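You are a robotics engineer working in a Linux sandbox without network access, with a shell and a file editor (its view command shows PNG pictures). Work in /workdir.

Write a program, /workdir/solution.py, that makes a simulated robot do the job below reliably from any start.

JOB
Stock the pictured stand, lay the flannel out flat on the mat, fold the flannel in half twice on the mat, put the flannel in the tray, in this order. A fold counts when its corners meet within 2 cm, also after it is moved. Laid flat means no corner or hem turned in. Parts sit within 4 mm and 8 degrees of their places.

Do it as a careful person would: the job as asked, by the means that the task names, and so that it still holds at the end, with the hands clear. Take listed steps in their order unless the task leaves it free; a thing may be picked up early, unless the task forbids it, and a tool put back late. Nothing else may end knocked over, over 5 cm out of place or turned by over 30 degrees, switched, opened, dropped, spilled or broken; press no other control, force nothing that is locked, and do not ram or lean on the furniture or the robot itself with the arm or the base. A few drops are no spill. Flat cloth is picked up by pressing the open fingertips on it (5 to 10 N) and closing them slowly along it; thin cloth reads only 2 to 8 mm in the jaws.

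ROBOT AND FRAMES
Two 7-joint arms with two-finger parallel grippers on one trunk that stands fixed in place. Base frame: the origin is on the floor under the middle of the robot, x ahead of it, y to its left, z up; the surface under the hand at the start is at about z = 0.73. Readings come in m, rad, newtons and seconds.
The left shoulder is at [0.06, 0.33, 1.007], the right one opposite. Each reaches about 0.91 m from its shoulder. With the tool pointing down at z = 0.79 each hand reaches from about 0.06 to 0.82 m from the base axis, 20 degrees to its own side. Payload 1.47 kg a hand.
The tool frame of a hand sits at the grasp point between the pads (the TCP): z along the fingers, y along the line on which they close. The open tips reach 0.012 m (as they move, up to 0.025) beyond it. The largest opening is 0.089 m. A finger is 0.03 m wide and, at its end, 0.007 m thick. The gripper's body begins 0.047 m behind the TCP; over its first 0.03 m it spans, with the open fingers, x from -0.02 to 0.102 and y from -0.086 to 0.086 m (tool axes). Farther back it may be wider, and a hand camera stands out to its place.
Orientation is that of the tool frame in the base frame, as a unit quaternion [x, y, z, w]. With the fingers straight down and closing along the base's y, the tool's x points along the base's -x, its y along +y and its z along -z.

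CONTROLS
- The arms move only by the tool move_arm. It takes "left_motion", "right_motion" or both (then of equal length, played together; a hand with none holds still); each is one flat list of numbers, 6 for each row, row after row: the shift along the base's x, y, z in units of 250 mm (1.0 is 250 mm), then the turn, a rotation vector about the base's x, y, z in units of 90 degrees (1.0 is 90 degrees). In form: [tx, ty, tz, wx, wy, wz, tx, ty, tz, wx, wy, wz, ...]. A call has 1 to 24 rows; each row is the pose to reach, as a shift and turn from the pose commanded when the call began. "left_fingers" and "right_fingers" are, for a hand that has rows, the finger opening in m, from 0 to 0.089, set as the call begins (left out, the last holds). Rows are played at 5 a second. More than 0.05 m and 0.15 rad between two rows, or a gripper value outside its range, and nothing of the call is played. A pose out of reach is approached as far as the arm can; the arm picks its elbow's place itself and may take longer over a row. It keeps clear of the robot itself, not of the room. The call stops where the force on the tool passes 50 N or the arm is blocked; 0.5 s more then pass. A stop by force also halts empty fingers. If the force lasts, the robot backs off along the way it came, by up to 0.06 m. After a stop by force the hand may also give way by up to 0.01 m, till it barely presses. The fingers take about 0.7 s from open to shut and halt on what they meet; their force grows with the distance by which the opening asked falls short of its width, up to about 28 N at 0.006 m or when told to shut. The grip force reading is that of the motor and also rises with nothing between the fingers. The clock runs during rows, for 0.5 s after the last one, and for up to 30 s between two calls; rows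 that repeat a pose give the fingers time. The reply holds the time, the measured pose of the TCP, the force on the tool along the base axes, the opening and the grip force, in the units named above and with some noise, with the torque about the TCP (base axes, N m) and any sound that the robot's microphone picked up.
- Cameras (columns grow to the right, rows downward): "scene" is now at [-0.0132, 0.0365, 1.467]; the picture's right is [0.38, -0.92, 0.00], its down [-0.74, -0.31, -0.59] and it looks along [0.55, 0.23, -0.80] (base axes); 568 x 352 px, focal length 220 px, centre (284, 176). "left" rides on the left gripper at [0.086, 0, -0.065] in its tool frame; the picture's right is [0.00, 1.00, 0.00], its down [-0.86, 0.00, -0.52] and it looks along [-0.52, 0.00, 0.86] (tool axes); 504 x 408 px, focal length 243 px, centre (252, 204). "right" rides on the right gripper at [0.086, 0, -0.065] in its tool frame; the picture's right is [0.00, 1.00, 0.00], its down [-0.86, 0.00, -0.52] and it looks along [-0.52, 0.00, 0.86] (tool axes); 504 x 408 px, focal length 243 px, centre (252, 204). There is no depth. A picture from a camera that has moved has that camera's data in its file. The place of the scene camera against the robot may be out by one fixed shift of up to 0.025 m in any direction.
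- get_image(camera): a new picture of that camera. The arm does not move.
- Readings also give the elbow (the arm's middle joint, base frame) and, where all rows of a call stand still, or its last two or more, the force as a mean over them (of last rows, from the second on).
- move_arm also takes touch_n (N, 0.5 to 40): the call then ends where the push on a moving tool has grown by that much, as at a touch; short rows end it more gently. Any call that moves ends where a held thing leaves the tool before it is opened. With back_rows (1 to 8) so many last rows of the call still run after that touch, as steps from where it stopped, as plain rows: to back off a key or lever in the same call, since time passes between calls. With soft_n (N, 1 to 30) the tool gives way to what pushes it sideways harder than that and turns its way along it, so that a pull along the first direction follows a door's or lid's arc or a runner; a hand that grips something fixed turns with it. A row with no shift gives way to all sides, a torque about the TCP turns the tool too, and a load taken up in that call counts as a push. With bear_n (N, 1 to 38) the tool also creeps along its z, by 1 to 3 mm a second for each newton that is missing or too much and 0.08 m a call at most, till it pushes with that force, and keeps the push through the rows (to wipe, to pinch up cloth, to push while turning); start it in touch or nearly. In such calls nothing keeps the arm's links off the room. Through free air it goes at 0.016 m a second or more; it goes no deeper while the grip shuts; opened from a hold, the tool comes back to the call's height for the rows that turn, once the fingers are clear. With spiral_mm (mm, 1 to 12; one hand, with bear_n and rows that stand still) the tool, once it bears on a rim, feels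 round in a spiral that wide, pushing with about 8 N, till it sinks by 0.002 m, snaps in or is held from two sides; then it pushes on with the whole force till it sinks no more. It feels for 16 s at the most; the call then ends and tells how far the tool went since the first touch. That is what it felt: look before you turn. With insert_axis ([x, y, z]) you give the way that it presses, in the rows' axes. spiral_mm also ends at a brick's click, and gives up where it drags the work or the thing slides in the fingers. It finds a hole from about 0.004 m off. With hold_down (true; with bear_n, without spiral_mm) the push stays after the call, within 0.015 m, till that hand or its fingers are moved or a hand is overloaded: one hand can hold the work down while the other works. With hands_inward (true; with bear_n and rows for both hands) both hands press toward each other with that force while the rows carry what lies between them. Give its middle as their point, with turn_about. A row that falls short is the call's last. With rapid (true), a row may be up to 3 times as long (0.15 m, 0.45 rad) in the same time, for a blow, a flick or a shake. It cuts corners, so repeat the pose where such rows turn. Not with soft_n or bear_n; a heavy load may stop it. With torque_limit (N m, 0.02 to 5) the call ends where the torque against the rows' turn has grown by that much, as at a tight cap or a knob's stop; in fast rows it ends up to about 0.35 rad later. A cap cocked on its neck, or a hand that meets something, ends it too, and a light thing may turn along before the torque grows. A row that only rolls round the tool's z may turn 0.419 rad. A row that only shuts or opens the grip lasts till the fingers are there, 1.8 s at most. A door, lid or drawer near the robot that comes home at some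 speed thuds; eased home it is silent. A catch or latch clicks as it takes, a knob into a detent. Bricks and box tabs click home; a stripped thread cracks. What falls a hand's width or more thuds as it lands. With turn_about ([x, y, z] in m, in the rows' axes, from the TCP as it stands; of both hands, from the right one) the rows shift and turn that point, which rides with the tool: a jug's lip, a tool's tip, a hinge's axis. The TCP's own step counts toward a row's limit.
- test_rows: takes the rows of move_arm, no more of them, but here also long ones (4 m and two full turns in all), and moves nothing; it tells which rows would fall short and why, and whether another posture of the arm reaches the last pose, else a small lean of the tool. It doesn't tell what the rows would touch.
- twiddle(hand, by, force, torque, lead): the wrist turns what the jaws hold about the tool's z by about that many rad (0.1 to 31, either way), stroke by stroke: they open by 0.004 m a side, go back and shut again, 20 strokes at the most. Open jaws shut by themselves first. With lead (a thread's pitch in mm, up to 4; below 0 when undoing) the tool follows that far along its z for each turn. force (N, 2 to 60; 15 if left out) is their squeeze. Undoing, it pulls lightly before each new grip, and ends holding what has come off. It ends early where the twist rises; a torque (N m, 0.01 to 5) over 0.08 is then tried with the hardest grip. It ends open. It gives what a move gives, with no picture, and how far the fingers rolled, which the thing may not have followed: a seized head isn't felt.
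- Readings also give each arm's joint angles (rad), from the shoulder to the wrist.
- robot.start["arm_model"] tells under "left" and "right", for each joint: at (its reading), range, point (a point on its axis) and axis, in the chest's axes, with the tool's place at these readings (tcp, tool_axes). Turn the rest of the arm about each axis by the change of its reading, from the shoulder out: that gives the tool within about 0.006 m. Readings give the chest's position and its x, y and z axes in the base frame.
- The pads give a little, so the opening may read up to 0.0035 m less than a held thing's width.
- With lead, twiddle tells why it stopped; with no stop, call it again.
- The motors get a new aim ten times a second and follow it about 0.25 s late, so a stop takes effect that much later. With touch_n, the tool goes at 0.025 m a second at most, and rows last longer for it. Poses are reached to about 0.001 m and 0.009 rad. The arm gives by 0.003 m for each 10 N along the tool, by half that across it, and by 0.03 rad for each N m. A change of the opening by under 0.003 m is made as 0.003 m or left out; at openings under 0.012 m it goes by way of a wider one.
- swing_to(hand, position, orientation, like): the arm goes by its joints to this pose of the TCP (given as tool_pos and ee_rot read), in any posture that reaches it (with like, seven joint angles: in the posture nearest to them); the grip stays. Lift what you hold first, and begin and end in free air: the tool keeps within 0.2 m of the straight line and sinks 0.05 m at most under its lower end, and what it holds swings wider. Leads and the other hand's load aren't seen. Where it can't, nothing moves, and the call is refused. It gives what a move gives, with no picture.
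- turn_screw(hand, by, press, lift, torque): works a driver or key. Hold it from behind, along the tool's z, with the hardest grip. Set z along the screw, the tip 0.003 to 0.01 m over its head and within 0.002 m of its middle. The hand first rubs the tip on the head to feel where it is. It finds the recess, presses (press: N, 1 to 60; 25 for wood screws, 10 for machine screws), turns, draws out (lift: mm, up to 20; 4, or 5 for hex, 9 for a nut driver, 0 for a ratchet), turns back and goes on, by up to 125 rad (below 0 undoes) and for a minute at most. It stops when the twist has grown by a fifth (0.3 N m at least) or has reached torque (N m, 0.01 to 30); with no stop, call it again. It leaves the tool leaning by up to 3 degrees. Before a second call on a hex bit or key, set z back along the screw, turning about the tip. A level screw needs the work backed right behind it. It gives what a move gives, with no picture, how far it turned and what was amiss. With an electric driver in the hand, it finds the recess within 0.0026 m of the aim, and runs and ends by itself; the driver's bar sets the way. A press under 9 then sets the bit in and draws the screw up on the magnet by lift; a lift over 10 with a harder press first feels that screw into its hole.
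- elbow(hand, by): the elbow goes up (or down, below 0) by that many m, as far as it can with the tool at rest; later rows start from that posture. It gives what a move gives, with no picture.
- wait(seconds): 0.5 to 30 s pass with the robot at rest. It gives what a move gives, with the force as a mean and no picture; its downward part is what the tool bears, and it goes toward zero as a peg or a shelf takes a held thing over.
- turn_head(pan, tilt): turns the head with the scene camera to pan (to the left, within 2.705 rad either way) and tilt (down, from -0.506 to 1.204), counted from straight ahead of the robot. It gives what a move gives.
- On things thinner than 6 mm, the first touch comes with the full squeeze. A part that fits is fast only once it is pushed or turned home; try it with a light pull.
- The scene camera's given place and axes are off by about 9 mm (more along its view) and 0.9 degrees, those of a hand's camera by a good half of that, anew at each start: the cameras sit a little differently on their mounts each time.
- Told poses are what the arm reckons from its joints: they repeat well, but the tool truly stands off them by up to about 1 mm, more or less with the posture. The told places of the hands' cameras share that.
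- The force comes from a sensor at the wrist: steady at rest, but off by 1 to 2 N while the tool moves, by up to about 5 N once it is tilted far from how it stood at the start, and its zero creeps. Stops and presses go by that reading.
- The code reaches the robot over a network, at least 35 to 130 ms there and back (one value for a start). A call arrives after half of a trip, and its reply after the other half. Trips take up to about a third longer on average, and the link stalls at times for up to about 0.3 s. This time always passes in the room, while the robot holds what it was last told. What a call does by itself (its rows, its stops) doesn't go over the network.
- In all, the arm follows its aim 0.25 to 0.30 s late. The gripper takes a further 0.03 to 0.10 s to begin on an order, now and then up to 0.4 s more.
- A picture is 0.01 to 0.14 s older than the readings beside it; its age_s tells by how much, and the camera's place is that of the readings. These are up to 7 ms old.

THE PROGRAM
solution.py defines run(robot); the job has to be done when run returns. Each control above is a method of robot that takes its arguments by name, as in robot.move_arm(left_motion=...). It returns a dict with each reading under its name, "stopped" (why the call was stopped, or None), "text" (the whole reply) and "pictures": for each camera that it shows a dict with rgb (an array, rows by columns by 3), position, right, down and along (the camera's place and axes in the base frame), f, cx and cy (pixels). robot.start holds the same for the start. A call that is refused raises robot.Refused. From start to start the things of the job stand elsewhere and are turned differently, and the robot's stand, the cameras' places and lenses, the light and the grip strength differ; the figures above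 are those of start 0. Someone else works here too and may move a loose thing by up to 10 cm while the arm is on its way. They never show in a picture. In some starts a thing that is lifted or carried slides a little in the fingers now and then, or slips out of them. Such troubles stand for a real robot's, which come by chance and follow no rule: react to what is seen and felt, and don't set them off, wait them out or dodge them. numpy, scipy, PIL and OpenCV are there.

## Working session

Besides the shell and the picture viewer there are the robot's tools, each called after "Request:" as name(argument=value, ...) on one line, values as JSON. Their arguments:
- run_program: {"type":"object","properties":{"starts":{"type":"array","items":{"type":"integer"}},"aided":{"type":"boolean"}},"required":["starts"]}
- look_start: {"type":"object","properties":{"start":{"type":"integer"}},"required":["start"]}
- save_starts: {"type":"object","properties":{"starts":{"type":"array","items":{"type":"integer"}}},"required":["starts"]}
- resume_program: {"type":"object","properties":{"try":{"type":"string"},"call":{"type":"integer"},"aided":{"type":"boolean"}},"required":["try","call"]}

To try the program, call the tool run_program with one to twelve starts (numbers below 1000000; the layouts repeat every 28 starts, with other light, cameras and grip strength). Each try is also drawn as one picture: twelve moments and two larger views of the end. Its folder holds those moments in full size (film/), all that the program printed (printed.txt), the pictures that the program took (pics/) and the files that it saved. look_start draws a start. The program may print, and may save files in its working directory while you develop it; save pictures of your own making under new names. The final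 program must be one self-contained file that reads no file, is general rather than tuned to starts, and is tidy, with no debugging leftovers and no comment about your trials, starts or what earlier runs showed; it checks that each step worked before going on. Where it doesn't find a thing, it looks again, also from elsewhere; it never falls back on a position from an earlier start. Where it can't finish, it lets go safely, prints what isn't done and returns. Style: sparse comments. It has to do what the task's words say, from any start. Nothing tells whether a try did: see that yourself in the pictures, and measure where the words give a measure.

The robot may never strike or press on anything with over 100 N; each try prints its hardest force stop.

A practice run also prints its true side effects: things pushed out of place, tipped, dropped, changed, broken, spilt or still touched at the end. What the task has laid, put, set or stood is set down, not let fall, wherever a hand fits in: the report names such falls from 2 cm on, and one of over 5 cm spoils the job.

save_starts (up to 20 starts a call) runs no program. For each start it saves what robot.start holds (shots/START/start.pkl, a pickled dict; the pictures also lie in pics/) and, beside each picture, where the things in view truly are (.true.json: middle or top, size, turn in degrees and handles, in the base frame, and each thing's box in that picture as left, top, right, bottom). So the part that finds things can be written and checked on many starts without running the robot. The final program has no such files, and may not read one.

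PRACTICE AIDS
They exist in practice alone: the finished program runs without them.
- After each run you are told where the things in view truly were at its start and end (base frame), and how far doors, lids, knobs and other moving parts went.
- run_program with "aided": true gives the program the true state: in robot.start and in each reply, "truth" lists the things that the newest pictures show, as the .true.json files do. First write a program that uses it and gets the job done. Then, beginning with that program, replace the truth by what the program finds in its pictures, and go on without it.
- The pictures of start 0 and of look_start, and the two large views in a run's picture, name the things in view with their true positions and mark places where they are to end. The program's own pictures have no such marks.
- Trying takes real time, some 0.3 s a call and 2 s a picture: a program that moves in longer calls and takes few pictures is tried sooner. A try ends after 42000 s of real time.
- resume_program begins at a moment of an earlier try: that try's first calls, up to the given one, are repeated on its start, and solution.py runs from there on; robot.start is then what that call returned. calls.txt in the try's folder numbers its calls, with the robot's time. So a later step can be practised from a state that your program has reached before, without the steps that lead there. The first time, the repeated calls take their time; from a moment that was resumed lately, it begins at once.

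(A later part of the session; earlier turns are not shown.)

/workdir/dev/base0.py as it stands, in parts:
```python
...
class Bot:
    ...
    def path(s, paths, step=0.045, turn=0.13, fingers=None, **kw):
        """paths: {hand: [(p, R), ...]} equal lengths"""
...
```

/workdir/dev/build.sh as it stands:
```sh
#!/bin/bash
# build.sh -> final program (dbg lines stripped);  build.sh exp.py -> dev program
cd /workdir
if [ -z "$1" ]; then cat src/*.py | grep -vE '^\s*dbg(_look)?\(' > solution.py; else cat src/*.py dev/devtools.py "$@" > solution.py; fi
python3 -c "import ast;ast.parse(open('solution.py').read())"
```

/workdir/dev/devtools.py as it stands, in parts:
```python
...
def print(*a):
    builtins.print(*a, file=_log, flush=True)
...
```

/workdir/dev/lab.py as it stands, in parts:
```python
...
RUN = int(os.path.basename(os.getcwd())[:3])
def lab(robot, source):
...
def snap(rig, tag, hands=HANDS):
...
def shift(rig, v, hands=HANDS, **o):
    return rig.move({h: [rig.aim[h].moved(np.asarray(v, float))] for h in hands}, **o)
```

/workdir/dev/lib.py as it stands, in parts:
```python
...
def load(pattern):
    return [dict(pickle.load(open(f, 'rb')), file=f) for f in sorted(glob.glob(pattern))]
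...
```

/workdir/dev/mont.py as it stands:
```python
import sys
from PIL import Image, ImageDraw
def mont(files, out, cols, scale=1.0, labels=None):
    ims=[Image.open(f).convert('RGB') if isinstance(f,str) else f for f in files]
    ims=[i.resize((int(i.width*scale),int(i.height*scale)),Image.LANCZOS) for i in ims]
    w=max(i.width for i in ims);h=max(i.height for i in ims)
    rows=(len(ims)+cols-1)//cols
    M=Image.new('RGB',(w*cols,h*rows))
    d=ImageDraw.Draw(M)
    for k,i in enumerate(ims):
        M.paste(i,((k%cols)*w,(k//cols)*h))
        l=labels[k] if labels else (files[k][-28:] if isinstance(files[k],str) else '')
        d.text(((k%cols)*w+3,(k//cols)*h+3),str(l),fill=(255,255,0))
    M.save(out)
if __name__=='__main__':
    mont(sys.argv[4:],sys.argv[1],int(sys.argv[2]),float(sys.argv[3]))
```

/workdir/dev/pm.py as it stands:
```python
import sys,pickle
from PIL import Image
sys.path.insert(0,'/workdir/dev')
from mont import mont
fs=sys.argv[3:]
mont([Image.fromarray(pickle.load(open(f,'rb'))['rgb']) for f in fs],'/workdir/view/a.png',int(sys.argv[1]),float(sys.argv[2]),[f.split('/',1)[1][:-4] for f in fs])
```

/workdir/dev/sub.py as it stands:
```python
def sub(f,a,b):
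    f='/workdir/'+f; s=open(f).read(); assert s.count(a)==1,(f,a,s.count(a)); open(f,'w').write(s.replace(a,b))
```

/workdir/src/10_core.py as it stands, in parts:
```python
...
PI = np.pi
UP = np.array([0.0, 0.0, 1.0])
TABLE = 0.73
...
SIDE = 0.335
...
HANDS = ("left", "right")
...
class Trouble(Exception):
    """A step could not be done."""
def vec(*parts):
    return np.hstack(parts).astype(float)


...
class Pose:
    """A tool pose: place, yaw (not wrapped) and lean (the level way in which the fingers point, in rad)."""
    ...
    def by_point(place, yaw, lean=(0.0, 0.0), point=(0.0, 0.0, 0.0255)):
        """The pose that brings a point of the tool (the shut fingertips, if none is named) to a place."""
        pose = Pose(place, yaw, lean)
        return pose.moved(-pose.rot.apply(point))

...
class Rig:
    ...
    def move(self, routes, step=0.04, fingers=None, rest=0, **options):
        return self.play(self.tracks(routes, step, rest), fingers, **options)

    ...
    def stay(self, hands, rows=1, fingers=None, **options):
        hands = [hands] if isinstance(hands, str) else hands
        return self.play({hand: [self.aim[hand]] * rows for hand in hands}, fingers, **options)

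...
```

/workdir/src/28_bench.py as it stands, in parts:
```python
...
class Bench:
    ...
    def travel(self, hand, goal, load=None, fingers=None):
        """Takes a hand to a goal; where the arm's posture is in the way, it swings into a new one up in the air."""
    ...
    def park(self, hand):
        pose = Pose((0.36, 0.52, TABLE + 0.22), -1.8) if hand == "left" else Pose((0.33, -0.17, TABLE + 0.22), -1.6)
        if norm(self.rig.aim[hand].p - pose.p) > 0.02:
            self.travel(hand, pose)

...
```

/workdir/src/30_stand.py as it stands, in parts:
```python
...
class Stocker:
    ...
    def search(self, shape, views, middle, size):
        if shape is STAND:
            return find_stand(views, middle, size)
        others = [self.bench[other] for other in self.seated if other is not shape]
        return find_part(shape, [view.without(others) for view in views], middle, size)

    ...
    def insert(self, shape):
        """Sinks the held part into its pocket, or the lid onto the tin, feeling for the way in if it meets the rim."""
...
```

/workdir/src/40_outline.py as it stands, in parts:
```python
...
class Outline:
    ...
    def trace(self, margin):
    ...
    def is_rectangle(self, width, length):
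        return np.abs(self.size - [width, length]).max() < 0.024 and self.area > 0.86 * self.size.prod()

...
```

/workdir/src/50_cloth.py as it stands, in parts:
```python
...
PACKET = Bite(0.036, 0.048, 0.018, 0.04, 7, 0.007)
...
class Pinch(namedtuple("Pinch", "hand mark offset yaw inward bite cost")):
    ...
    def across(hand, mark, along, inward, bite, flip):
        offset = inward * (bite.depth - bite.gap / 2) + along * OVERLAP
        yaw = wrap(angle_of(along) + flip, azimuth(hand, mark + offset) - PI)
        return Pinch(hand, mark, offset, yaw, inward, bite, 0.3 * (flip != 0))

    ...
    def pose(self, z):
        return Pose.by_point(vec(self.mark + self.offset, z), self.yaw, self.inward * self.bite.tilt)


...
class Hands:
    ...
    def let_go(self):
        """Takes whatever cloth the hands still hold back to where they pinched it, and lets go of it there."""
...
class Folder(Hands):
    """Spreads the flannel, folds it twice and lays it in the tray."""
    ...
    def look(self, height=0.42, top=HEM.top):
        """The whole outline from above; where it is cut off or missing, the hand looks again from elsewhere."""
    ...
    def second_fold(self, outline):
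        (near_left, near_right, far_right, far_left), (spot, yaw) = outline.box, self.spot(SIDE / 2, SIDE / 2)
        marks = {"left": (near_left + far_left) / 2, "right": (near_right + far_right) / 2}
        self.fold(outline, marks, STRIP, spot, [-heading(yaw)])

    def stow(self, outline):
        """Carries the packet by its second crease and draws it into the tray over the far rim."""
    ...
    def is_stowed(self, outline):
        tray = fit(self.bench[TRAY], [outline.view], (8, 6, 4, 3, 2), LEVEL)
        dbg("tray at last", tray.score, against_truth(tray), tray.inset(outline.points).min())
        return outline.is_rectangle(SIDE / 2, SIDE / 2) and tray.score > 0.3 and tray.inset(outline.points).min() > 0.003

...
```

View /workdir/view/a.png

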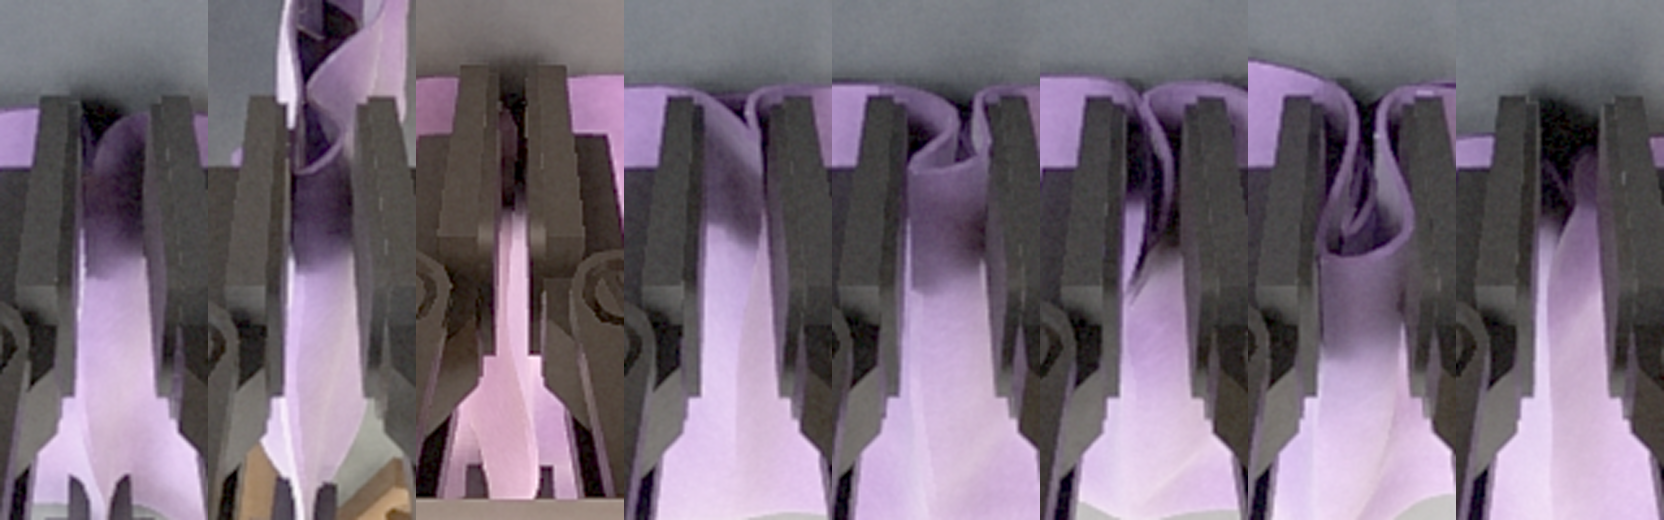

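```bash
cd /workdir; cat > dev/exp_l6.py <<'EOF'

def run(robot):
    global STRIP, OVERLAP
    rig, bench = lab(robot, '019_start7'); f = Folder(bench); f.place = vec(.436, .23)
    gap, pre, OVERLAP = {26: (.036, (.06, .05), .012), 27: (.048, None, .012), 28: (.04, None, .002)}[RUN]
    STRIP = STRIP._replace(gap=gap, depth=.02)
    press, close = f.press, f.close
    def press2(pinches):
        pinches = [p._replace(offset=p.offset - p.inward * (p.offset @ p.inward)) for p in pinches]
        if pre:
            hands = [p.hand for p in pinches]
            rig.stay(hands, 2, fingers=pre[0]); press(pinches)
            rig.stay(hands, 2, fingers=pre[1], bear_n=8); snap(rig, 'pre')
            rig.move({p.hand: [p.pose(TABLE + .022)] for p in pinches}, rest=1)
            rig.stay(hands, 3, fingers=gap)
        ok = press(pinches); snap(rig, 'press'); return ok
    def close2(pinches, bearing):
        ok = close(pinches, bearing)
        if not all(.0036 < rig.gap(h) < .007 for h in HANDS): raise Trouble('gaps')
        return ok
    f.press, f.close = press2, close2
    bench.lowest = TABLE + .13
    try: f.second_fold(f.look(.35, STRIP.top))
    except Trouble: return snap(rig, 'low')
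    f.let_go(); f.press, f.close, OVERLAP = press, close, .012
    o = f.look(.28, PACKET.top)
    if o.is_rectangle(SIDE / 2, SIDE / 2):
        f.stow(o); f.let_go(); print(f.is_stowed(f.look(.3, PACKET.top)))
EOF
dev/build.sh dev/lab.py dev/exp_l6.py
```

```text
(no output)
```

Request:
resume_program(try="023_start7", call=166, aided=true)

```text
start 7: the program ran to its end; ended at 310 s after 34 calls; force stops 0; side effects: purple cloth is still touched; picture: runs/026_start7/film.png
truly, at the start (base frame, m): polishing stand middle [0.51, 0.739, 0.751], turned 68.0 degrees; wax tin middle [0.3, 0.522, 0.753], turned -128.0 degrees; buffing block middle [0.368, 0.649, 0.759], turned 68.0 degrees; rouge bar middle [0.317, 0.787, 0.741], turned -180.0 degrees; wax tin lid middle [0.258, 0.658, 0.745], turned -88.0 degrees; flannel middle [0.499, 0.251, 0.748], its own corners [[0.364, 0.293, 0.731], [0.414, 0.239, 0.731], [0.568, 0.157, 0.731], [0.56, 0.377, 0.731]], 32% lying open; mat top [0.45, 0.295, 0.73], turned -90.0 degrees; cloth tray top [0.398, -0.06, 0.734], turned -72.0 degrees; polishing board middle [0.425, 0.64, 0.735], turned -90.0 degrees; tray middle [0.398, -0.06, 0.741], turned -72.0 degrees
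truly, at the end (base frame, m): polishing stand middle [0.51, 0.739, 0.751], turned 68.0 degrees; wax tin middle [0.3, 0.522, 0.753], turned -128.0 degrees; buffing block middle [0.368, 0.649, 0.759], turned 68.0 degrees; rouge bar middle [0.317, 0.787, 0.741], turned -180.0 degrees; flannel middle [0.436, 0.229, 0.736], its own corners [[0.586, 0.148, 0.731], [0.29, 0.156, 0.734], [0.275, 0.16, 0.731], [0.576, 0.171, 0.731]], 47% lying open; mat top [0.45, 0.295, 0.73], turned -90.0 degrees; cloth tray top [0.395, -0.06, 0.734], turned -82.0 degrees; tray middle [0.395, -0.06, 0.741], turned -82.0 degrees; polishing board middle [0.425, 0.64, 0.735], turned -90.0 degrees; leaflet middle [0.782, 0.401, 0.863], turned -94.0 degrees
```

Request:
resume_program(try="023_start7", call=166, aided=true)

```text
start 7: the program ran to its end; ended at 302 s after 26 calls; force stops 0; side effects: purple cloth is still touched; picture: runs/027_start7/film.png
truly, at the start (base frame, m): polishing stand middle [0.51, 0.739, 0.751], turned 68.0 degrees; wax tin middle [0.3, 0.522, 0.753], turned -128.0 degrees; buffing block middle [0.368, 0.649, 0.759], turned 68.0 degrees; rouge bar middle [0.317, 0.787, 0.741], turned -180.0 degrees; wax tin lid middle [0.258, 0.658, 0.745], turned -88.0 degrees; flannel middle [0.499, 0.251, 0.748], its own corners [[0.364, 0.293, 0.731], [0.414, 0.239, 0.731], [0.568, 0.157, 0.731], [0.56, 0.377, 0.731]], 32% lying open; mat top [0.45, 0.295, 0.73], turned -90.0 degrees; cloth tray top [0.398, -0.06, 0.734], turned -72.0 degrees; polishing board middle [0.425, 0.64, 0.735], turned -90.0 degrees; tray middle [0.398, -0.06, 0.741], turned -72.0 degrees
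truly, at the end (base frame, m): polishing stand middle [0.51, 0.739, 0.751], turned 68.0 degrees; wax tin middle [0.3, 0.522, 0.753], turned -128.0 degrees; buffing block middle [0.368, 0.649, 0.759], turned 68.0 degrees; rouge bar middle [0.317, 0.787, 0.741], turned -180.0 degrees; flannel middle [0.437, 0.229, 0.735], its own corners [[0.587, 0.153, 0.732], [0.291, 0.154, 0.734], [0.284, 0.152, 0.731], [0.57, 0.168, 0.731]], 46% lying open; mat top [0.45, 0.295, 0.73], turned -90.0 degrees; cloth tray top [0.395, -0.06, 0.734], turned -82.0 degrees; tray middle [0.395, -0.06, 0.741], turned -82.0 degrees; polishing board middle [0.425, 0.64, 0.735], turned -90.0 degrees; leaflet middle [0.782, 0.401, 0.863], turned -94.0 degrees
```

Request:
resume_program(try="023_start7", call=166, aided=true)

```text
start 7: the program ran to its end; ended at 301 s after 26 calls; force stops 0; side effects: purple cloth is still touched; picture: runs/028_start7/film.png
truly, at the start (base frame, m): polishing stand middle [0.51, 0.739, 0.751], turned 68.0 degrees; wax tin middle [0.3, 0.522, 0.753], turned -128.0 degrees; buffing block middle [0.368, 0.649, 0.759], turned 68.0 degrees; rouge bar middle [0.317, 0.787, 0.741], turned -180.0 degrees; wax tin lid middle [0.258, 0.658, 0.745], turned -88.0 degrees; flannel middle [0.499, 0.251, 0.748], its own corners [[0.364, 0.293, 0.731], [0.414, 0.239, 0.731], [0.568, 0.157, 0.731], [0.56, 0.377, 0.731]], 32% lying open; mat top [0.45, 0.295, 0.73], turned -90.0 degrees; cloth tray top [0.398, -0.06, 0.734], turned -72.0 degrees; polishing board middle [0.425, 0.64, 0.735], turned -90.0 degrees; tray middle [0.398, -0.06, 0.741], turned -72.0 degrees
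truly, at the end (base frame, m): polishing stand middle [0.51, 0.739, 0.751], turned 68.0 degrees; wax tin middle [0.3, 0.522, 0.753], turned -128.0 degrees; buffing block middle [0.368, 0.649, 0.759], turned 68.0 degrees; rouge bar middle [0.317, 0.787, 0.741], turned -180.0 degrees; flannel middle [0.437, 0.229, 0.736], its own corners [[0.587, 0.148, 0.731], [0.292, 0.156, 0.734], [0.275, 0.159, 0.731], [0.577, 0.171, 0.731]], 47% lying open; mat top [0.45, 0.295, 0.73], turned -90.0 degrees; cloth tray top [0.395, -0.06, 0.734], turned -82.0 degrees; tray middle [0.395, -0.06, 0.741], turned -82.0 degrees; polishing board middle [0.425, 0.64, 0.735], turned -90.0 degrees; leaflet middle [0.782, 0.401, 0.863], turned -94.0 degrees
```

```bash
cd /workdir; for r in 026 027 028; do echo == $r; grep -vE "^(wall|plan|unmoved|outline 0.52|  shut)" runs/${r}_start7/log.txt | cut -c1-200; done
```

```text
== 026
pre     t292 l [438.  302.2   0.8] F7.8 Mx0.10 g49.1 | r [437.7 157.7   1.7] F9.5 Mx-0.02 g49.6 op 0.744 PAIRS 8 27 own 603,147,1 279,153,4 272,152,1 584,166,1
press   t298 l [436.4 302.9   0.9] F5.9 Mx0.11 g35.9 | r [437.  156.    2.1] F5.4 Mx-0.00 g35.9 top 0.744 PAIRS 8 26 own 601,147,1 278,153,4 271,152,1 582,165,1
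shut open 0.48 top 0.752 PAIRS 16 24 own 590,149,2 292,155,4 277,158,1 578,170,1 [] []
pinch True ['left', 'right'] [0.004, 0.0032]
low     t310 l [436.4 302.9  16.5] F0.1 Mx0.03 g4.0 | r [436.9 155.3  16. ] F0.3 Mx-0.01 g3.2 top 0.765 PAIRS 16 25 own 586,148,1 290,156,4 275,160,1 576,171,1
== 027
press   t290 l [437.  302.9   0.7] F5.5 Mx0.13 g48.3 | r [437.5 156.1   1.8] F5.4 Mx-0.04 g48.3 top 0.744 PAIRS 7 28 own 607,148,1 273,152,4 267,150,1 587,167,1
shut open 0.47 top 0.754 PAIRS 8 23 own 588,149,1 294,154,4 287,152,1 571,165,1 [] []
pinch True ['left', 'right'] [0.0027, 0.0027]
low     t301 l [436.  302.9  17.6] F-0.4 Mx0.02 g2.7 | r [437.4 155.1  14.8] F0.0 Mx-0.04 g2.7 top 0.765 PAIRS 8 23 own 587,153,2 291,154,4 284,152,1 570,168,1
== 028
press   t290 l [436.7 313.4   0.6] F5.8 Mx0.09 g39.9 | r [437.5 146.2   1.9] F5.7 Mx-0.04 g39.9 top 0.744 PAIRS 8 28 own 607,148,1 274,152,4 267,150,1 587,167,1
shut open 0.47 top 0.752 PAIRS 18 24 own 591,151,1 293,156,4 276,159,1 577,171,1 [] []
pinch True ['left', 'right'] [0.0036, 0.0027]
low     t301 l [436.4 313.4  16.8] F0.0 Mx0.05 g3.6 | r [436.9 145.1  15.3] F0.3 Mx-0.02 g2.7 top 0.765 PAIRS 18 25 own 587,148,1 292,156,4 275,159,1 577,171,1
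```

```bash
cd /workdir; sed -i 's/^STRIP = Bite(.*/STRIP = Bite(0.02, 0.048, 0, 0, 8, 0.004)/' src/50_cloth.py; python3 - <<'EOF'
import sys; sys.path.insert(0,'dev')
from sub import sub
f='src/50_cloth.py'
sub(f,'''        offset = inward * (bite.depth - bite.gap / 2) + along * OVERLAP
''','''        offset = inward * (bite.depth - bite.gap / 2) * (bite.drift > 0) + along * OVERLAP
''')
EOF
cat > dev/exp_l6.py <<'EOF'

def run(robot):
    rig, bench = lab(robot, '019_start7'); f = Folder(bench); f.place = vec(.436, .23)
    bench.lowest = TABLE + .13
    f.second_fold(f.look(.35, STRIP.top)); f.let_go()
    o = f.look(.28, PACKET.top)
    if o.is_rectangle(SIDE / 2, SIDE / 2):
        f.stow(o); f.let_go(); print(f.is_stowed(f.look(.3, PACKET.top)))
EOF
dev/build.sh dev/lab.py dev/exp_l6.py
```

```text
(no output)
```

Request:
resume_program(try="023_start7", call=166, aided=true)

```text
start 7: the program ran to its end; ended at 324 s after 37 calls; force stops 0; side effects: none; picture: runs/029_start7/film.png
truly, at the start (base frame, m): polishing stand middle [0.51, 0.739, 0.751], turned 68.0 degrees; wax tin middle [0.3, 0.522, 0.753], turned -128.0 degrees; buffing block middle [0.368, 0.649, 0.759], turned 68.0 degrees; rouge bar middle [0.317, 0.787, 0.741], turned -180.0 degrees; wax tin lid middle [0.258, 0.658, 0.745], turned -88.0 degrees; flannel middle [0.499, 0.251, 0.748], its own corners [[0.364, 0.293, 0.731], [0.414, 0.239, 0.731], [0.568, 0.157, 0.731], [0.56, 0.377, 0.731]], 32% lying open; mat top [0.45, 0.295, 0.73], turned -90.0 degrees; cloth tray top [0.398, -0.06, 0.734], turned -72.0 degrees; polishing board middle [0.425, 0.64, 0.735], turned -90.0 degrees; tray middle [0.398, -0.06, 0.741], turned -72.0 degrees
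truly, at the end (base frame, m): polishing stand middle [0.51, 0.739, 0.751], turned 68.0 degrees; wax tin middle [0.3, 0.522, 0.753], turned -128.0 degrees; buffing block middle [0.368, 0.649, 0.759], turned 68.0 degrees; rouge bar middle [0.317, 0.787, 0.741], turned -180.0 degrees; wax tin lid middle [0.258, 0.658, 0.745], turned -88.0 degrees; flannel middle [0.418, 0.235, 0.736], its own corners [[0.492, 0.139, 0.732], [0.481, 0.15, 0.736], [0.528, 0.219, 0.732], [0.528, 0.211, 0.731]], 30% lying open; mat top [0.45, 0.295, 0.73], turned -90.0 degrees; cloth tray top [0.395, -0.06, 0.734], turned -82.0 degrees; tray middle [0.395, -0.06, 0.741], turned -82.0 degrees; leaflet middle [0.782, 0.401, 0.863], turned -94.0 degrees
```

```bash
cd /workdir; r=029; grep -vE "^(wall|unmoved|outline 0.52|  shut)" runs/${r}_start7/log.txt | cut -c1-220; python3 dev/pm.py 5 0.65 runs/${r}_start7/p*dbg*.pkl $(ls runs/${r}_start7/p*view_of.pkl | tail -n +2)
```

```text
plan [np.float64(0.01)] [0.4045 0.2207] [-1. -0.] [(array([0.4361, 0.3152]), np.float64(-1.57)), (array([0.4361, 0.1436]), np.float64(-4.71))]
shut open 0.47 top 0.753 PAIRS 10 25 own 589,146,1 293,153,4 284,152,1 572,165,1 [] []
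pinch True ['left', 'right'] [0.004, 0.0027]
high open 0.09 top 0.937 ALL 78 own 582,140,40 551,147,45 554,201,1 567,206,13 [array([0.5684, 0.2945, 0.917 ]), array([0.5681, 0.1472, 0.9194])] [0.004, 0.0027]
down open 0.28 top 0.763 ALL 88 own 491,139,2 480,150,6 527,219,1 528,212,1 [array([0.3408, 0.2939, 0.7406]), array([0.3406, 0.1477, 0.7403])] [0.004, 0.0027]
outline 0.299 uneven 235.0 [0.1935 0.2067] open 0.3 top 0.762 ALL 88 own 492,139,2 481,150,6 528,219,2 528,211,1
```

```bash
cd /workdir; python3 - <<'EOF'
import pickle, cv2, numpy as np, glob
fs=[f for r in ('026','027','028') for f in sorted(glob.glob('runs/%s_start7/p*_dbglow.pkl'%r))]+sorted(glob.glob('runs/029_start7/p*right_dbg*.pkl'))[:2]
ims=[]
for f in fs:
    im=pickle.load(open(f,'rb'))['rgb'][170:330,202:302].astype(np.float32)/255
    im=(np.clip(im,0,1)**0.55*255).astype(np.uint8)
    im=cv2.resize(im,None,fx=4,fy=3,interpolation=cv2.INTER_CUBIC); cv2.putText(im,f[5:8]+f[20:],(4,14),0,.45,(255,255,0),1); ims.append(im)
cv2.imwrite('view/a.png',np.vstack([np.hstack(ims[:4]),np.hstack(ims[4:])])[...,::-1])
EOF
```

```text
(no output)
```

View /workdir/view/a.png

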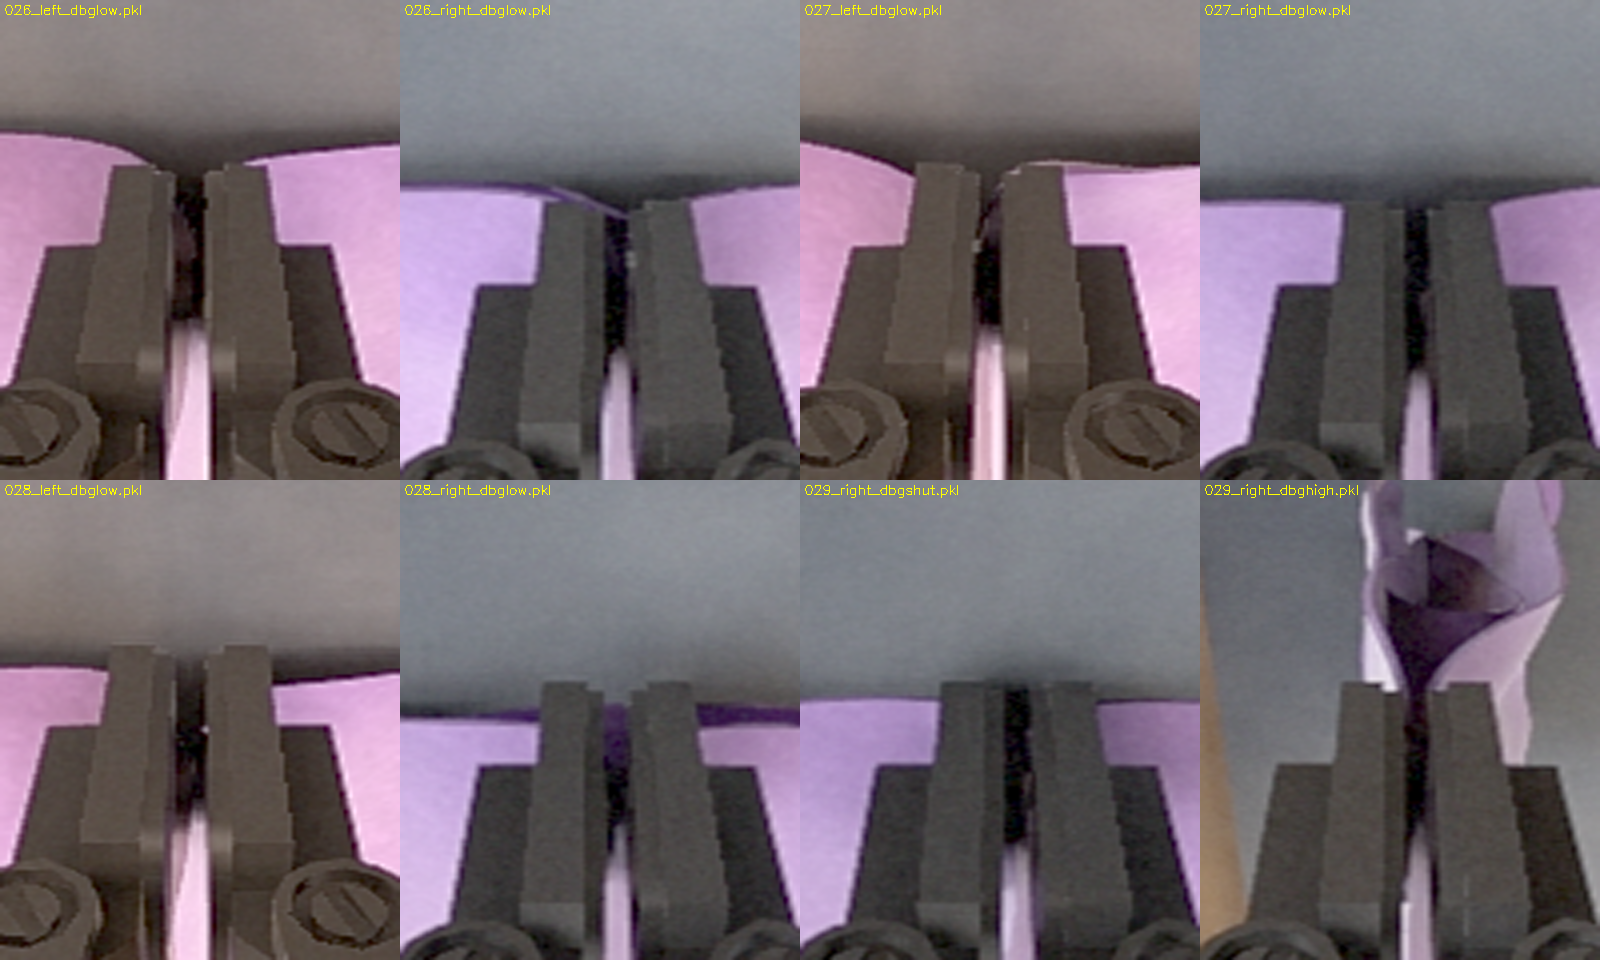

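```bash
cd /workdir; for d in runs/019_start*; do n=$(grep -c "fold plan" $d/log.txt); [ $n -ge 2 ] && { echo "== $d"; awk '/fold plan/{c++} c>=2' $d/log.txt | grep -E "^(pinch|over|outline|stow|in tray|STEP|high|hang|  shut)" | cut -c1-170 | head -14; }; done | head -90
```

```text
== runs/019_start0
pinch right 0.006
pinch left 0.0029
over open 0.25 top 0.761 own 629,239,21 641,225,11 519,193,5 609,247,15 [array([0.6096, 0.2384, 0.7417]), array([0.6096, 0.1033, 0.7433])] [0.0029, 0.006]
outline 0.263 uneven 247.1 [0.1753 0.1738] open 0.26 top 0.749 own 640,242,3 641,228,9 624,251,4 638,252,10
stow plan 0.009999999999999995 -0.04184445722053465
pinch right 0.0052
pinch left 0.004
outline 0.273 uneven 243.6 [0.1812 0.1792] open 0.27 top 0.774 own 536,-49,8 513,-74,5 507,-37,7 523,-36,10
== runs/019_start10
pinch right 0.012
pinch left 0.0108
over open 0.26 top 0.767 own 542,330,37 577,345,14 583,346,1 436,217,18 [array([0.5469, 0.3243, 0.7428]), array([0.557 , 0.1963, 0.7469])] [0.0108, 0.012]
outline 0.255 uneven 249.6 [0.1744 0.1707] open 0.26 top 0.751 own 584,338,7 577,347,10 583,346,1 446,214,15
stow plan 0.03999999999999998 0.0059883937120708275
pinch right 0.0028
pinch left 0.0048
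outline 0.268 uneven 245.1 [0.1772 0.1792] open 0.27 top 0.754 own 551,29,11 543,40,14 544,45,5 525,36,19
== runs/019_start14
outline 0.467 uneven 178.4 [0.1644 0.3379] open 0.52 top 0.748 own 240,295,17 236,296,3 570,289,5 563,282,18
== runs/019_start2
outline 0.498 uneven 170.7 [0.1687 0.3443] open 0.51 top 0.747 own 582,369,13 247,376,16 247,383,3 582,365,1
== runs/019_start6
pinch right 0.0035
pinch left 0.004
over open 0.25 top 0.775 own 567,250,16 568,257,14 608,252,2 587,260,1 [array([0.5686, 0.2496, 0.743 ]), array([0.5686, 0.1084, 0.7432])] [0.004, 0.0035]
outline 0.264 uneven 246.6 [0.1739 0.1776] open 0.27 top 0.753 own 615,258,16 595,258,23 608,253,1 592,264,1
stow plan 0.0 -0.04910824503409117
pinch right 0.004
pinch left 0.004
outline 0.270 uneven 244.5 [0.1752 0.1917] open 0.28 top 0.755 own 522,-77,6 472,-59,25 494,-57,6 484,-50,5
== runs/019_start60
pinch right 0.0031
pinch left 0.0108
over open 0.26 top 0.776 own 593,293,17 553,234,15 646,282,1 635,291,2 [array([0.5973, 0.2772, 0.7435]), array([0.6181, 0.1485, 0.747 ])] [0.0108, 0.0031]
outline 0.255 uneven 249.4 [0.1788 0.1684] open 0.27 top 0.758 own 646,307,10 571,236,15 661,283,1 653,295,1
stow plan 0.06999999999999997 -0.007117566848204859
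pinch right 0.0036
pinch left 0.012
outline 0.268 uneven 245.2 [0.1833 0.1758] open 0.26 top 0.77 own 569,18,21 523,-4,26 565,-10,9 560,3,5
== runs/019_start7
pinch right 0.0036
outline 0.480 uneven 184.5 [0.1685 0.3373] open 0.49 top 0.747 own 581,295,14 253,291,17 249,291,1 584,290,4
```

```bash
cd /workdir; for r in 016_start89 017_start89 018_start89 020_start7 021_start7; do echo == $r; grep -E "shut|over|high|up |hang|end|pinch|top" runs/$r/log.txt | sed -E 's/Mx[-0-9.]+ //g' | cut -c1-175 | tail -9; done; sed -n 1,65p dev/exp_l2.py | grep -n "def smooth" -A22
```

```text
== 016_start89
        open 0.5 top 0.743 own 277,242,12 602,244,4 606,249,1 275,240,2
outline 0.512 [0.3497 0.1684 0.3316 0.168 ]  open 0.5 top 0.743 own 277,242,12 602,244,4 606,249,1 275,240,2
shut    l c3 d[0, 4, 11] z1.1 F7.6 g4.5 | r c0 d[-1, 135, 25] z1.2 F4.5 g3.8
        open 0.46 top 0.778 own 315,233,46 600,240,4 605,244,1 317,234,32
over    l c3 d[1, 4, 23] z13.3 F1.9 g3.8 | r c0 d[-9, 141, 37] z12.1 F-0.3 g3.8
        open 0.26 top 0.768 own 567,233,37 601,241,3 605,245,1 568,235,23
up      l c3 d[-2, -5, 7] z57.0 F0.4 g27.5 | r c3 d[-13, 146, 7] z58.0 F-0.4 g28.2
        open 0.25 top 0.753 own 627,247,7 623,246,3 623,250,1 619,235,7
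outline 0.265 [0.1651 0.164  0.1658 0.181 ]  open 0.25 top 0.753 own 627,247,7 623,246,3 623,250,1 619,235,7
== 017_start89
        open 0.23 top 0.772 own 633,246,7 628,245,3 629,249,1 625,234,7
hang    r c3 d[27, 83, 11] z128.5 F-0.9 g12.2
        open 0.12 top 0.875 own 628,244,3 621,242,1 618,247,1 608,239,11
        open 0.12 top 0.896 own 493,-131,6 492,-138,5 529,-155,5 522,-197,26
over    r c3 d[120, -36, 53] z16.2 F-0.5 g8.3
        open 0.2 top 0.794 own 503,-144,13 501,-151,5 512,-153,29 482,-172,53
up      r c3 d[144, -40, 48] z69.8 F-0.3 g22.4
        open 0.23 top 0.788 own 505,-146,9 501,-152,5 503,-143,11 476,-160,48
open 0.23 top 0.788 own 505,-146,9 501,-152,5 503,-143,11 476,-160,48
== 018_start89
        open 0.22 top 0.776 own 633,243,6 628,244,3 629,248,1 624,233,7
hang    l c3 d[11, 5, 70] z194.4 F-0.2 g14.1 | r c3 d[-10, 153, 70] z189.9 F-0.6 g4.8
        open 0.07 top 0.945 own 598,247,64 588,244,51 582,247,46 610,239,70
        open 0.09 top 0.896 own 532,-129,15 519,-126,7 519,-123,5 531,-140,23
over    l c3 d[111, -53, 15] z16.7 F1.5 g8.3 | r c3 d[178, 79, 15] z17.2 F0.8 g4.8
        open 0.22 top 0.774 own 515,-119,12 517,-125,5 517,-121,5 507,-123,15
up      l c3 d[124, -52, 12] z70.0 F0.2 g22.4 | r c3 d[192, 81, 12] z69.8 F-0.2 g21.8
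        open 0.26 top 0.76 own 500,-103,12 502,-109,5 502,-104,5 490,-106,12
open 0.26 top 0.76 own 500,-103,12 502,-109,5 502,-104,5 490,-106,12
== 020_start7
close2  t232 l [590.6 155.   -0.4] F6.7 g18.1 | r [278.7 163.8   0.4] F6.6 g16.8 top 0.747 own 599,147,1 277,156,11 269,468,10 596,459,12
close3  t234 l [590.7 159.2  -0.5] F6.7 g8.4 | r [279.  168.6   0.8] F7.3 g13.2 top 0.748 own 599,156,1 277,162,11 270,467,11 597,458,12
shut    t236 l [590.8 159.3  -0. ] F6.7 g2.3 | r [279.  168.9   0.8] F6.8 g10.5 top 0.748 own 599,159,1 277,163,11 271,467,11 598,456,12
high    t240 l [581.3 352.5  75.7] F0.1 g2.3 | r [279.1 357.5  77.6] F0.4 g7.6 top 0.828 own 590,352,77 277,353,89 270,469,10 598,453,12
over    t243 l [583.6 430.6   9.1] F0.1 g2.3 | r [279.2 439.2  17.7] F0.2 g7.6 op 0.766 own 592,430,10 277,431,26 267,476,7 600,452,6
up      t250 l [583.5 430.   66.4] F0.3 g59.6 | r [278.7 437.   75.6] F0.6 g60.1 op 0.749 own 593,417,9 269,416,8 266,476,4 600,452,6
!! 55 ['run'] ['right hand out of reach, approached as far as the arm can: row 1 (row 1: the arm is stretched; short by 0.017 m and 0.087 rad)', 'stopped in row 1 (left hand):
!! 56 ['shift', 'run'] ['right hand out of reach, approached as far as the arm can: row 1 (row 1: the arm is stretched; short by 0.006 m and 0.0 rad)', 'stopped in row 2 (left
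!! 59 ['shift', 'run'] ['right hand out of reach, approached as far as the arm can: row 1 (row 1: the arm is stretched; short by 0.006 m and 0.0 rad)', 'stopped in row 2 (left
== 021_start7
bclose1 t298 l [278.1 306.6   5.7] F0.2 g30.0 | r [273.3 161.3   0.5] F5.1 g30.4 top 0.742 own 594,305,7 268,314,12 262,319,1 596,300,2
bshut   t306 l [290.3 304.8   4.6] F6.2 g1.7 | r [283.1 162.4   0.9] F5.4 g3.2 op 0.747 own 594,304,7 291,311,10 264,318,3 596,299,2
bhigh   t310 l [490.7 298.7  89.4] F0.2 g1.7 | r [486.  149.7  86.2] F0.1 g2.1 top 0.829 own 594,303,7 491,305,96 362,197,6 597,298,2
bover   t313 l [571.8 293.1  12.9] F0.9 g1.7 | r [565.9 147.1  13.2] F0.2 g2.1 top 0.769 own 603,300,5 573,299,20 412,198,20 604,295,4
bpin    t319 l [530.5 294.1   4.7] F1.2 g11.5 | r [524.8 149.5   5.8] F1.6 g11.5 top 0.768 own 605,300,4 553,296,27 411,200,23 606,294,3
bsm1    t322 l [542.6 293.9   7.5] F3.5 g40.7 | r [537.3 148.1   8.3] F3.2 g40.7 top 0.768 own 603,300,7 586,297,21 409,199,22 604,294,5
bsm2    t324 l [550.2 294.1   7.9] F1.6 g54.8 | r [544.9 146.9   8.2] F2.7 g55.2 top 0.768 own 602,300,7 592,281,5 411,200,22 604,295,3
bsm3    t327 l [565.3 293.2   7.7] F2.8 g84.4 | r [559.1 147.7   8.6] F3.0 g84.0 top 0.767 own 610,297,2 613,297,2 412,203,24 611,291,1
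bup     t329 l [565.1 293.1  56.8] F0.1 g84.0 | r [559.5 147.7  58.3] F0.0 g83.6 top 0.766 own 610,297,2 613,297,2 411,203,23 611,291,1
13:def smooth(f, way, back, widest, height, tag, force=3, steps=5):
14-    rig = f.rig; hands = sorted(f.holding)
15-    anchors = {h: f.tips(h)[:2] - back * way for h in hands}; yaws = {h: rig.aim[h].yaw for h in hands}
16-    def pose(h, gap, z):
17-        side = -np.sign(left_of(heading(yaws[h])) @ way)
18-        return Pose.by_point(vec(anchors[h], z), yaws[h], way * min(.2, height / (gap + .007)), (0, side * (gap / 2 + .0035), tip_reach(gap)))
19-    def level(h, gap):
20-        side = -np.sign(left_of(heading(yaws[h])) @ way)
21-        return rig.aim[h].point((0, side * (gap / 2 + .0035), tip_reach(gap)))[2]
22-    rig.stay(hands, 2, fingers=.028); f.holding = {}
23-    shift(rig, .03 * UP, hands, step=.015)
24-    rig.move({h: [pose(h, .012, TABLE + z) for z in (.04, height)] for h in hands}, step=.02, fingers=.012, rest=1)
25-    rig.stay(hands, 7, bear_n=force); snap(rig, tag + 'pin', hands)
26-    gaps = np.linspace(.012, widest, steps + 1)
27-    for k, (a, b) in enumerate(zip(gaps, gaps[1:])):
28-        rig.move({h: [pose(h, b, level(h, a))] for h in hands}, fingers=b, bear_n=force)
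29-        if k in (1, 2, steps - 1): snap(rig, tag + 'sm%d' % min(k, 3), hands)
30-    shift(rig, .05 * UP, hands, step=.02, rest=1); snap(rig, tag + 'up', hands)
31-
32-def fold(f, c, t, bite, drag, overlaps, tag, watch=False):
33-    way = unit(t[0] + t[1] - c[0] - c[1]); al = unit(c[1] - c[0])
34-    pair = {'left': Pinch.across('left', c[0], al, way, bite, 0, overlaps[0]), 'right': Pinch.across('right', c[1], -al, way, bite, 0, overlaps[1])}
35-    close(f, pair, tag, watch)
```

```bash
cd /workdir; python3 - <<'EOF'
import re, glob
rows=[]
for f in sorted(glob.glob('runs/0[12]*/trace.txt')):
    if int(f[5:8])<16: continue
    prev=None
    for l in open(f):
        m=re.search(r't=([\d.]+) (\{.*?\})',l)
        if not m: continue
        t=float(m.group(1)); k=eval(m.group(2)); g=re.findall(r'\| (\w) .*? F\[[^]]*, ([-\d.]+)\] g([\d.]+)/([-\d.]+)',l)
        if prev and any(v==0 for a,v in k.items() if 'fingers' in a) and 'bear_n' in prev[2]:
            rows.append((round(t-prev[0],1),f[5:8],[(x[0],float(y[2])*1000,float(x[2])*1000,float(x[3]),float(x[1])) for x,y in zip(g,prev[1])]))
        prev=(t,g,k)
import collections
print(len(rows), collections.Counter(r[0] for r in rows).most_common(30))
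rows.sort(key=lambda r:r[0])
for r in rows[::4]: print(r[0],r[1],' '.join('%s %.1f->%.1f/%.0fN Fz%.0f'%x for x in r[2]))
EOF
```

```text
118 [(5.8, 40), (5.9, 26), (1.6, 9), (5.6, 9), (1.8, 6), (1.2, 6), (1.7, 4), (5.7, 4), (6.0, 3), (1.9, 3), (1.3, 3), (1.4, 2), (2.1, 1), (1.5, 1), (1.1, 1)]
1.1 019 l 14.0->12.4/28N Fz9
1.2 019 l 14.0->12.4/19N Fz7
1.3 019 r 14.0->12.0/28N Fz6
1.5 019 l 10.0->2.9/28N Fz7
1.6 019 l 15.2->4.4/28N Fz7
1.6 019 l 10.8->4.0/28N Fz8
1.7 019 r 11.9->4.9/25N Fz7
1.8 019 l 12.3->4.0/29N Fz7
1.9 017 r 14.1->12.2/26N Fz6
5.6 021 l 10.1->2.7/8N Fz6 r 11.5->2.7/8N Fz6
5.6 022 l 10.7->2.7/7N Fz6 r 12.0->0.0/18N Fz6
5.6 029 l 12.0->4.0/23N Fz7 r 11.5->3.2/6N Fz8
5.7 028 l 10.7->4.0/8N Fz7 r 10.5->2.7/8N Fz6
5.8 019 r 10.0->2.9/7N Fz7
5.8 019 l 10.9->2.7/12N Fz8
5.8 019 l 12.6->3.3/3N Fz8
5.8 019 l 9.6->2.8/7N Fz8
5.8 019 r 10.8->2.4/8N Fz6
5.8 019 r 11.2->2.7/6N Fz6
5.8 019 r 10.8->2.9/7N Fz6
5.8 019 l 12.0->2.9/7N Fz7
5.8 019 r 12.5->2.9/9N Fz6
5.8 019 r 10.7->2.7/8N Fz6
5.9 019 l 10.5->2.7/12N Fz7
5.9 019 r 12.3->2.0/7N Fz6
5.9 019 r 12.0->3.1/3N Fz7
5.9 019 l 11.6->2.9/7N Fz8
5.9 019 r 10.4->3.2/4N Fz7
5.9 019 r 10.5->2.7/5N Fz6
6.0 016 l 13.1->4.5/9N Fz8 r 12.2->3.8/6N Fz4
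```

```bash
cd /workdir; cat > dev/exp_l7.py <<'EOF'

def run(robot):
    rig, bench = lab(robot, '019_start7'); f = Folder(bench); f.place = vec(.436, .23)
    gap, asked, sample_it = {30: (.048, 0, True), 31: (.048, .006, True)}[RUN]
    yaws = {'left': -PI / 2, 'right': -1.5 * PI}; ys = {'left': .303, 'right': .1556}
    pose = lambda h, z: Pose.by_point((.436, ys[h], z), yaws[h])
    bench.park('left')
    for h in HANDS[::-1]: bench.travel(h, pose(h, TABLE + .03), fingers=gap)
    rig.move({h: [pose(h, TABLE + .005)] for h in HANDS}, step=.012, rest=1)
    rig.stay(HANDS, 7, bear_n=8)
    for opening in np.linspace(gap, .012, 5)[1:]: rig.stay(HANDS, 1, fingers=opening, bear_n=8)
    snap(rig, 'c12')
    shift(rig, [0, 0, .0003], fingers=asked); snap(rig, 's0', ['right'])
    for k in range(5):
        rig.now = rig.robot.wait(seconds=.5); snap(rig, 's%d' % (k + 1), ['right']); print('     N', rig.now['left_finger_force'], rig.now['right_finger_force'], rig.gap('left'))
    for k, up in enumerate((.02, .03, .05, .08)):
        shift(rig, up * UP, step=.015, rest=1); snap(rig, 'up%d' % k)
    rig.now = rig.robot.wait(seconds=3); snap(rig, 'wait')
EOF
dev/build.sh dev/lab.py dev/exp_l7.py
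```

```text
(no output)
```

Request:
resume_program(try="023_start7", call=166, aided=true)

```text
start 7: the program ran to its end; ended at 314 s after 42 calls; force stops 0; side effects: purple cloth is still touched; picture: runs/030_start7/film.png
truly, at the start (base frame, m): polishing stand middle [0.51, 0.739, 0.751], turned 68.0 degrees; wax tin middle [0.3, 0.522, 0.753], turned -128.0 degrees; buffing block middle [0.368, 0.649, 0.759], turned 68.0 degrees; rouge bar middle [0.317, 0.787, 0.741], turned -180.0 degrees; wax tin lid middle [0.258, 0.658, 0.745], turned -88.0 degrees; flannel middle [0.499, 0.251, 0.748], its own corners [[0.364, 0.293, 0.731], [0.414, 0.239, 0.731], [0.568, 0.157, 0.731], [0.56, 0.377, 0.731]], 32% lying open; mat top [0.45, 0.295, 0.73], turned -90.0 degrees; cloth tray top [0.398, -0.06, 0.734], turned -72.0 degrees; polishing board middle [0.425, 0.64, 0.735], turned -90.0 degrees; tray middle [0.398, -0.06, 0.741], turned -72.0 degrees
truly, at the end (base frame, m): polishing stand middle [0.51, 0.739, 0.751], turned 68.0 degrees; wax tin middle [0.3, 0.522, 0.753], turned -128.0 degrees; buffing block middle [0.368, 0.649, 0.759], turned 68.0 degrees; rouge bar middle [0.317, 0.787, 0.741], turned -180.0 degrees; wax tin lid middle [0.258, 0.658, 0.745], turned -88.0 degrees; flannel middle [0.436, 0.238, 0.828], its own corners [[0.456, 0.151, 0.756], [0.423, 0.157, 0.759], [0.416, 0.189, 0.731], [0.463, 0.209, 0.736]], 10% lying open; cloth tray top [0.395, -0.06, 0.734], turned -82.0 degrees; tray middle [0.395, -0.06, 0.741], turned -82.0 degrees; leaflet middle [0.782, 0.401, 0.863], turned -94.0 degrees; polishing board middle [0.425, 0.64, 0.735], turned -90.0 degrees
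```

Request:
resume_program(try="023_start7", call=166, aided=true)

```text
start 7: the program ran to its end; ended at 309 s after 42 calls; force stops 0; side effects: purple cloth is still touched; picture: runs/031_start7/film.png
truly, at the start (base frame, m): polishing stand middle [0.51, 0.739, 0.751], turned 68.0 degrees; wax tin middle [0.3, 0.522, 0.753], turned -128.0 degrees; buffing block middle [0.368, 0.649, 0.759], turned 68.0 degrees; rouge bar middle [0.317, 0.787, 0.741], turned -180.0 degrees; wax tin lid middle [0.258, 0.658, 0.745], turned -88.0 degrees; flannel middle [0.499, 0.251, 0.748], its own corners [[0.364, 0.293, 0.731], [0.414, 0.239, 0.731], [0.568, 0.157, 0.731], [0.56, 0.377, 0.731]], 32% lying open; mat top [0.45, 0.295, 0.73], turned -90.0 degrees; cloth tray top [0.398, -0.06, 0.734], turned -72.0 degrees; polishing board middle [0.425, 0.64, 0.735], turned -90.0 degrees; tray middle [0.398, -0.06, 0.741], turned -72.0 degrees
truly, at the end (base frame, m): polishing stand middle [0.51, 0.739, 0.751], turned 68.0 degrees; wax tin middle [0.3, 0.522, 0.753], turned -128.0 degrees; buffing block middle [0.368, 0.649, 0.759], turned 68.0 degrees; rouge bar middle [0.317, 0.787, 0.741], turned -180.0 degrees; wax tin lid middle [0.258, 0.658, 0.745], turned -88.0 degrees; flannel middle [0.438, 0.269, 0.806], its own corners [[0.471, 0.232, 0.731], [0.383, 0.221, 0.731], [0.366, 0.239, 0.731], [0.453, 0.247, 0.731]], 13% lying open; cloth tray top [0.395, -0.06, 0.734], turned -82.0 degrees; tray middle [0.395, -0.06, 0.741], turned -82.0 degrees; leaflet middle [0.782, 0.401, 0.863], turned -94.0 degrees; polishing board middle [0.425, 0.64, 0.735], turned -90.0 degrees
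```

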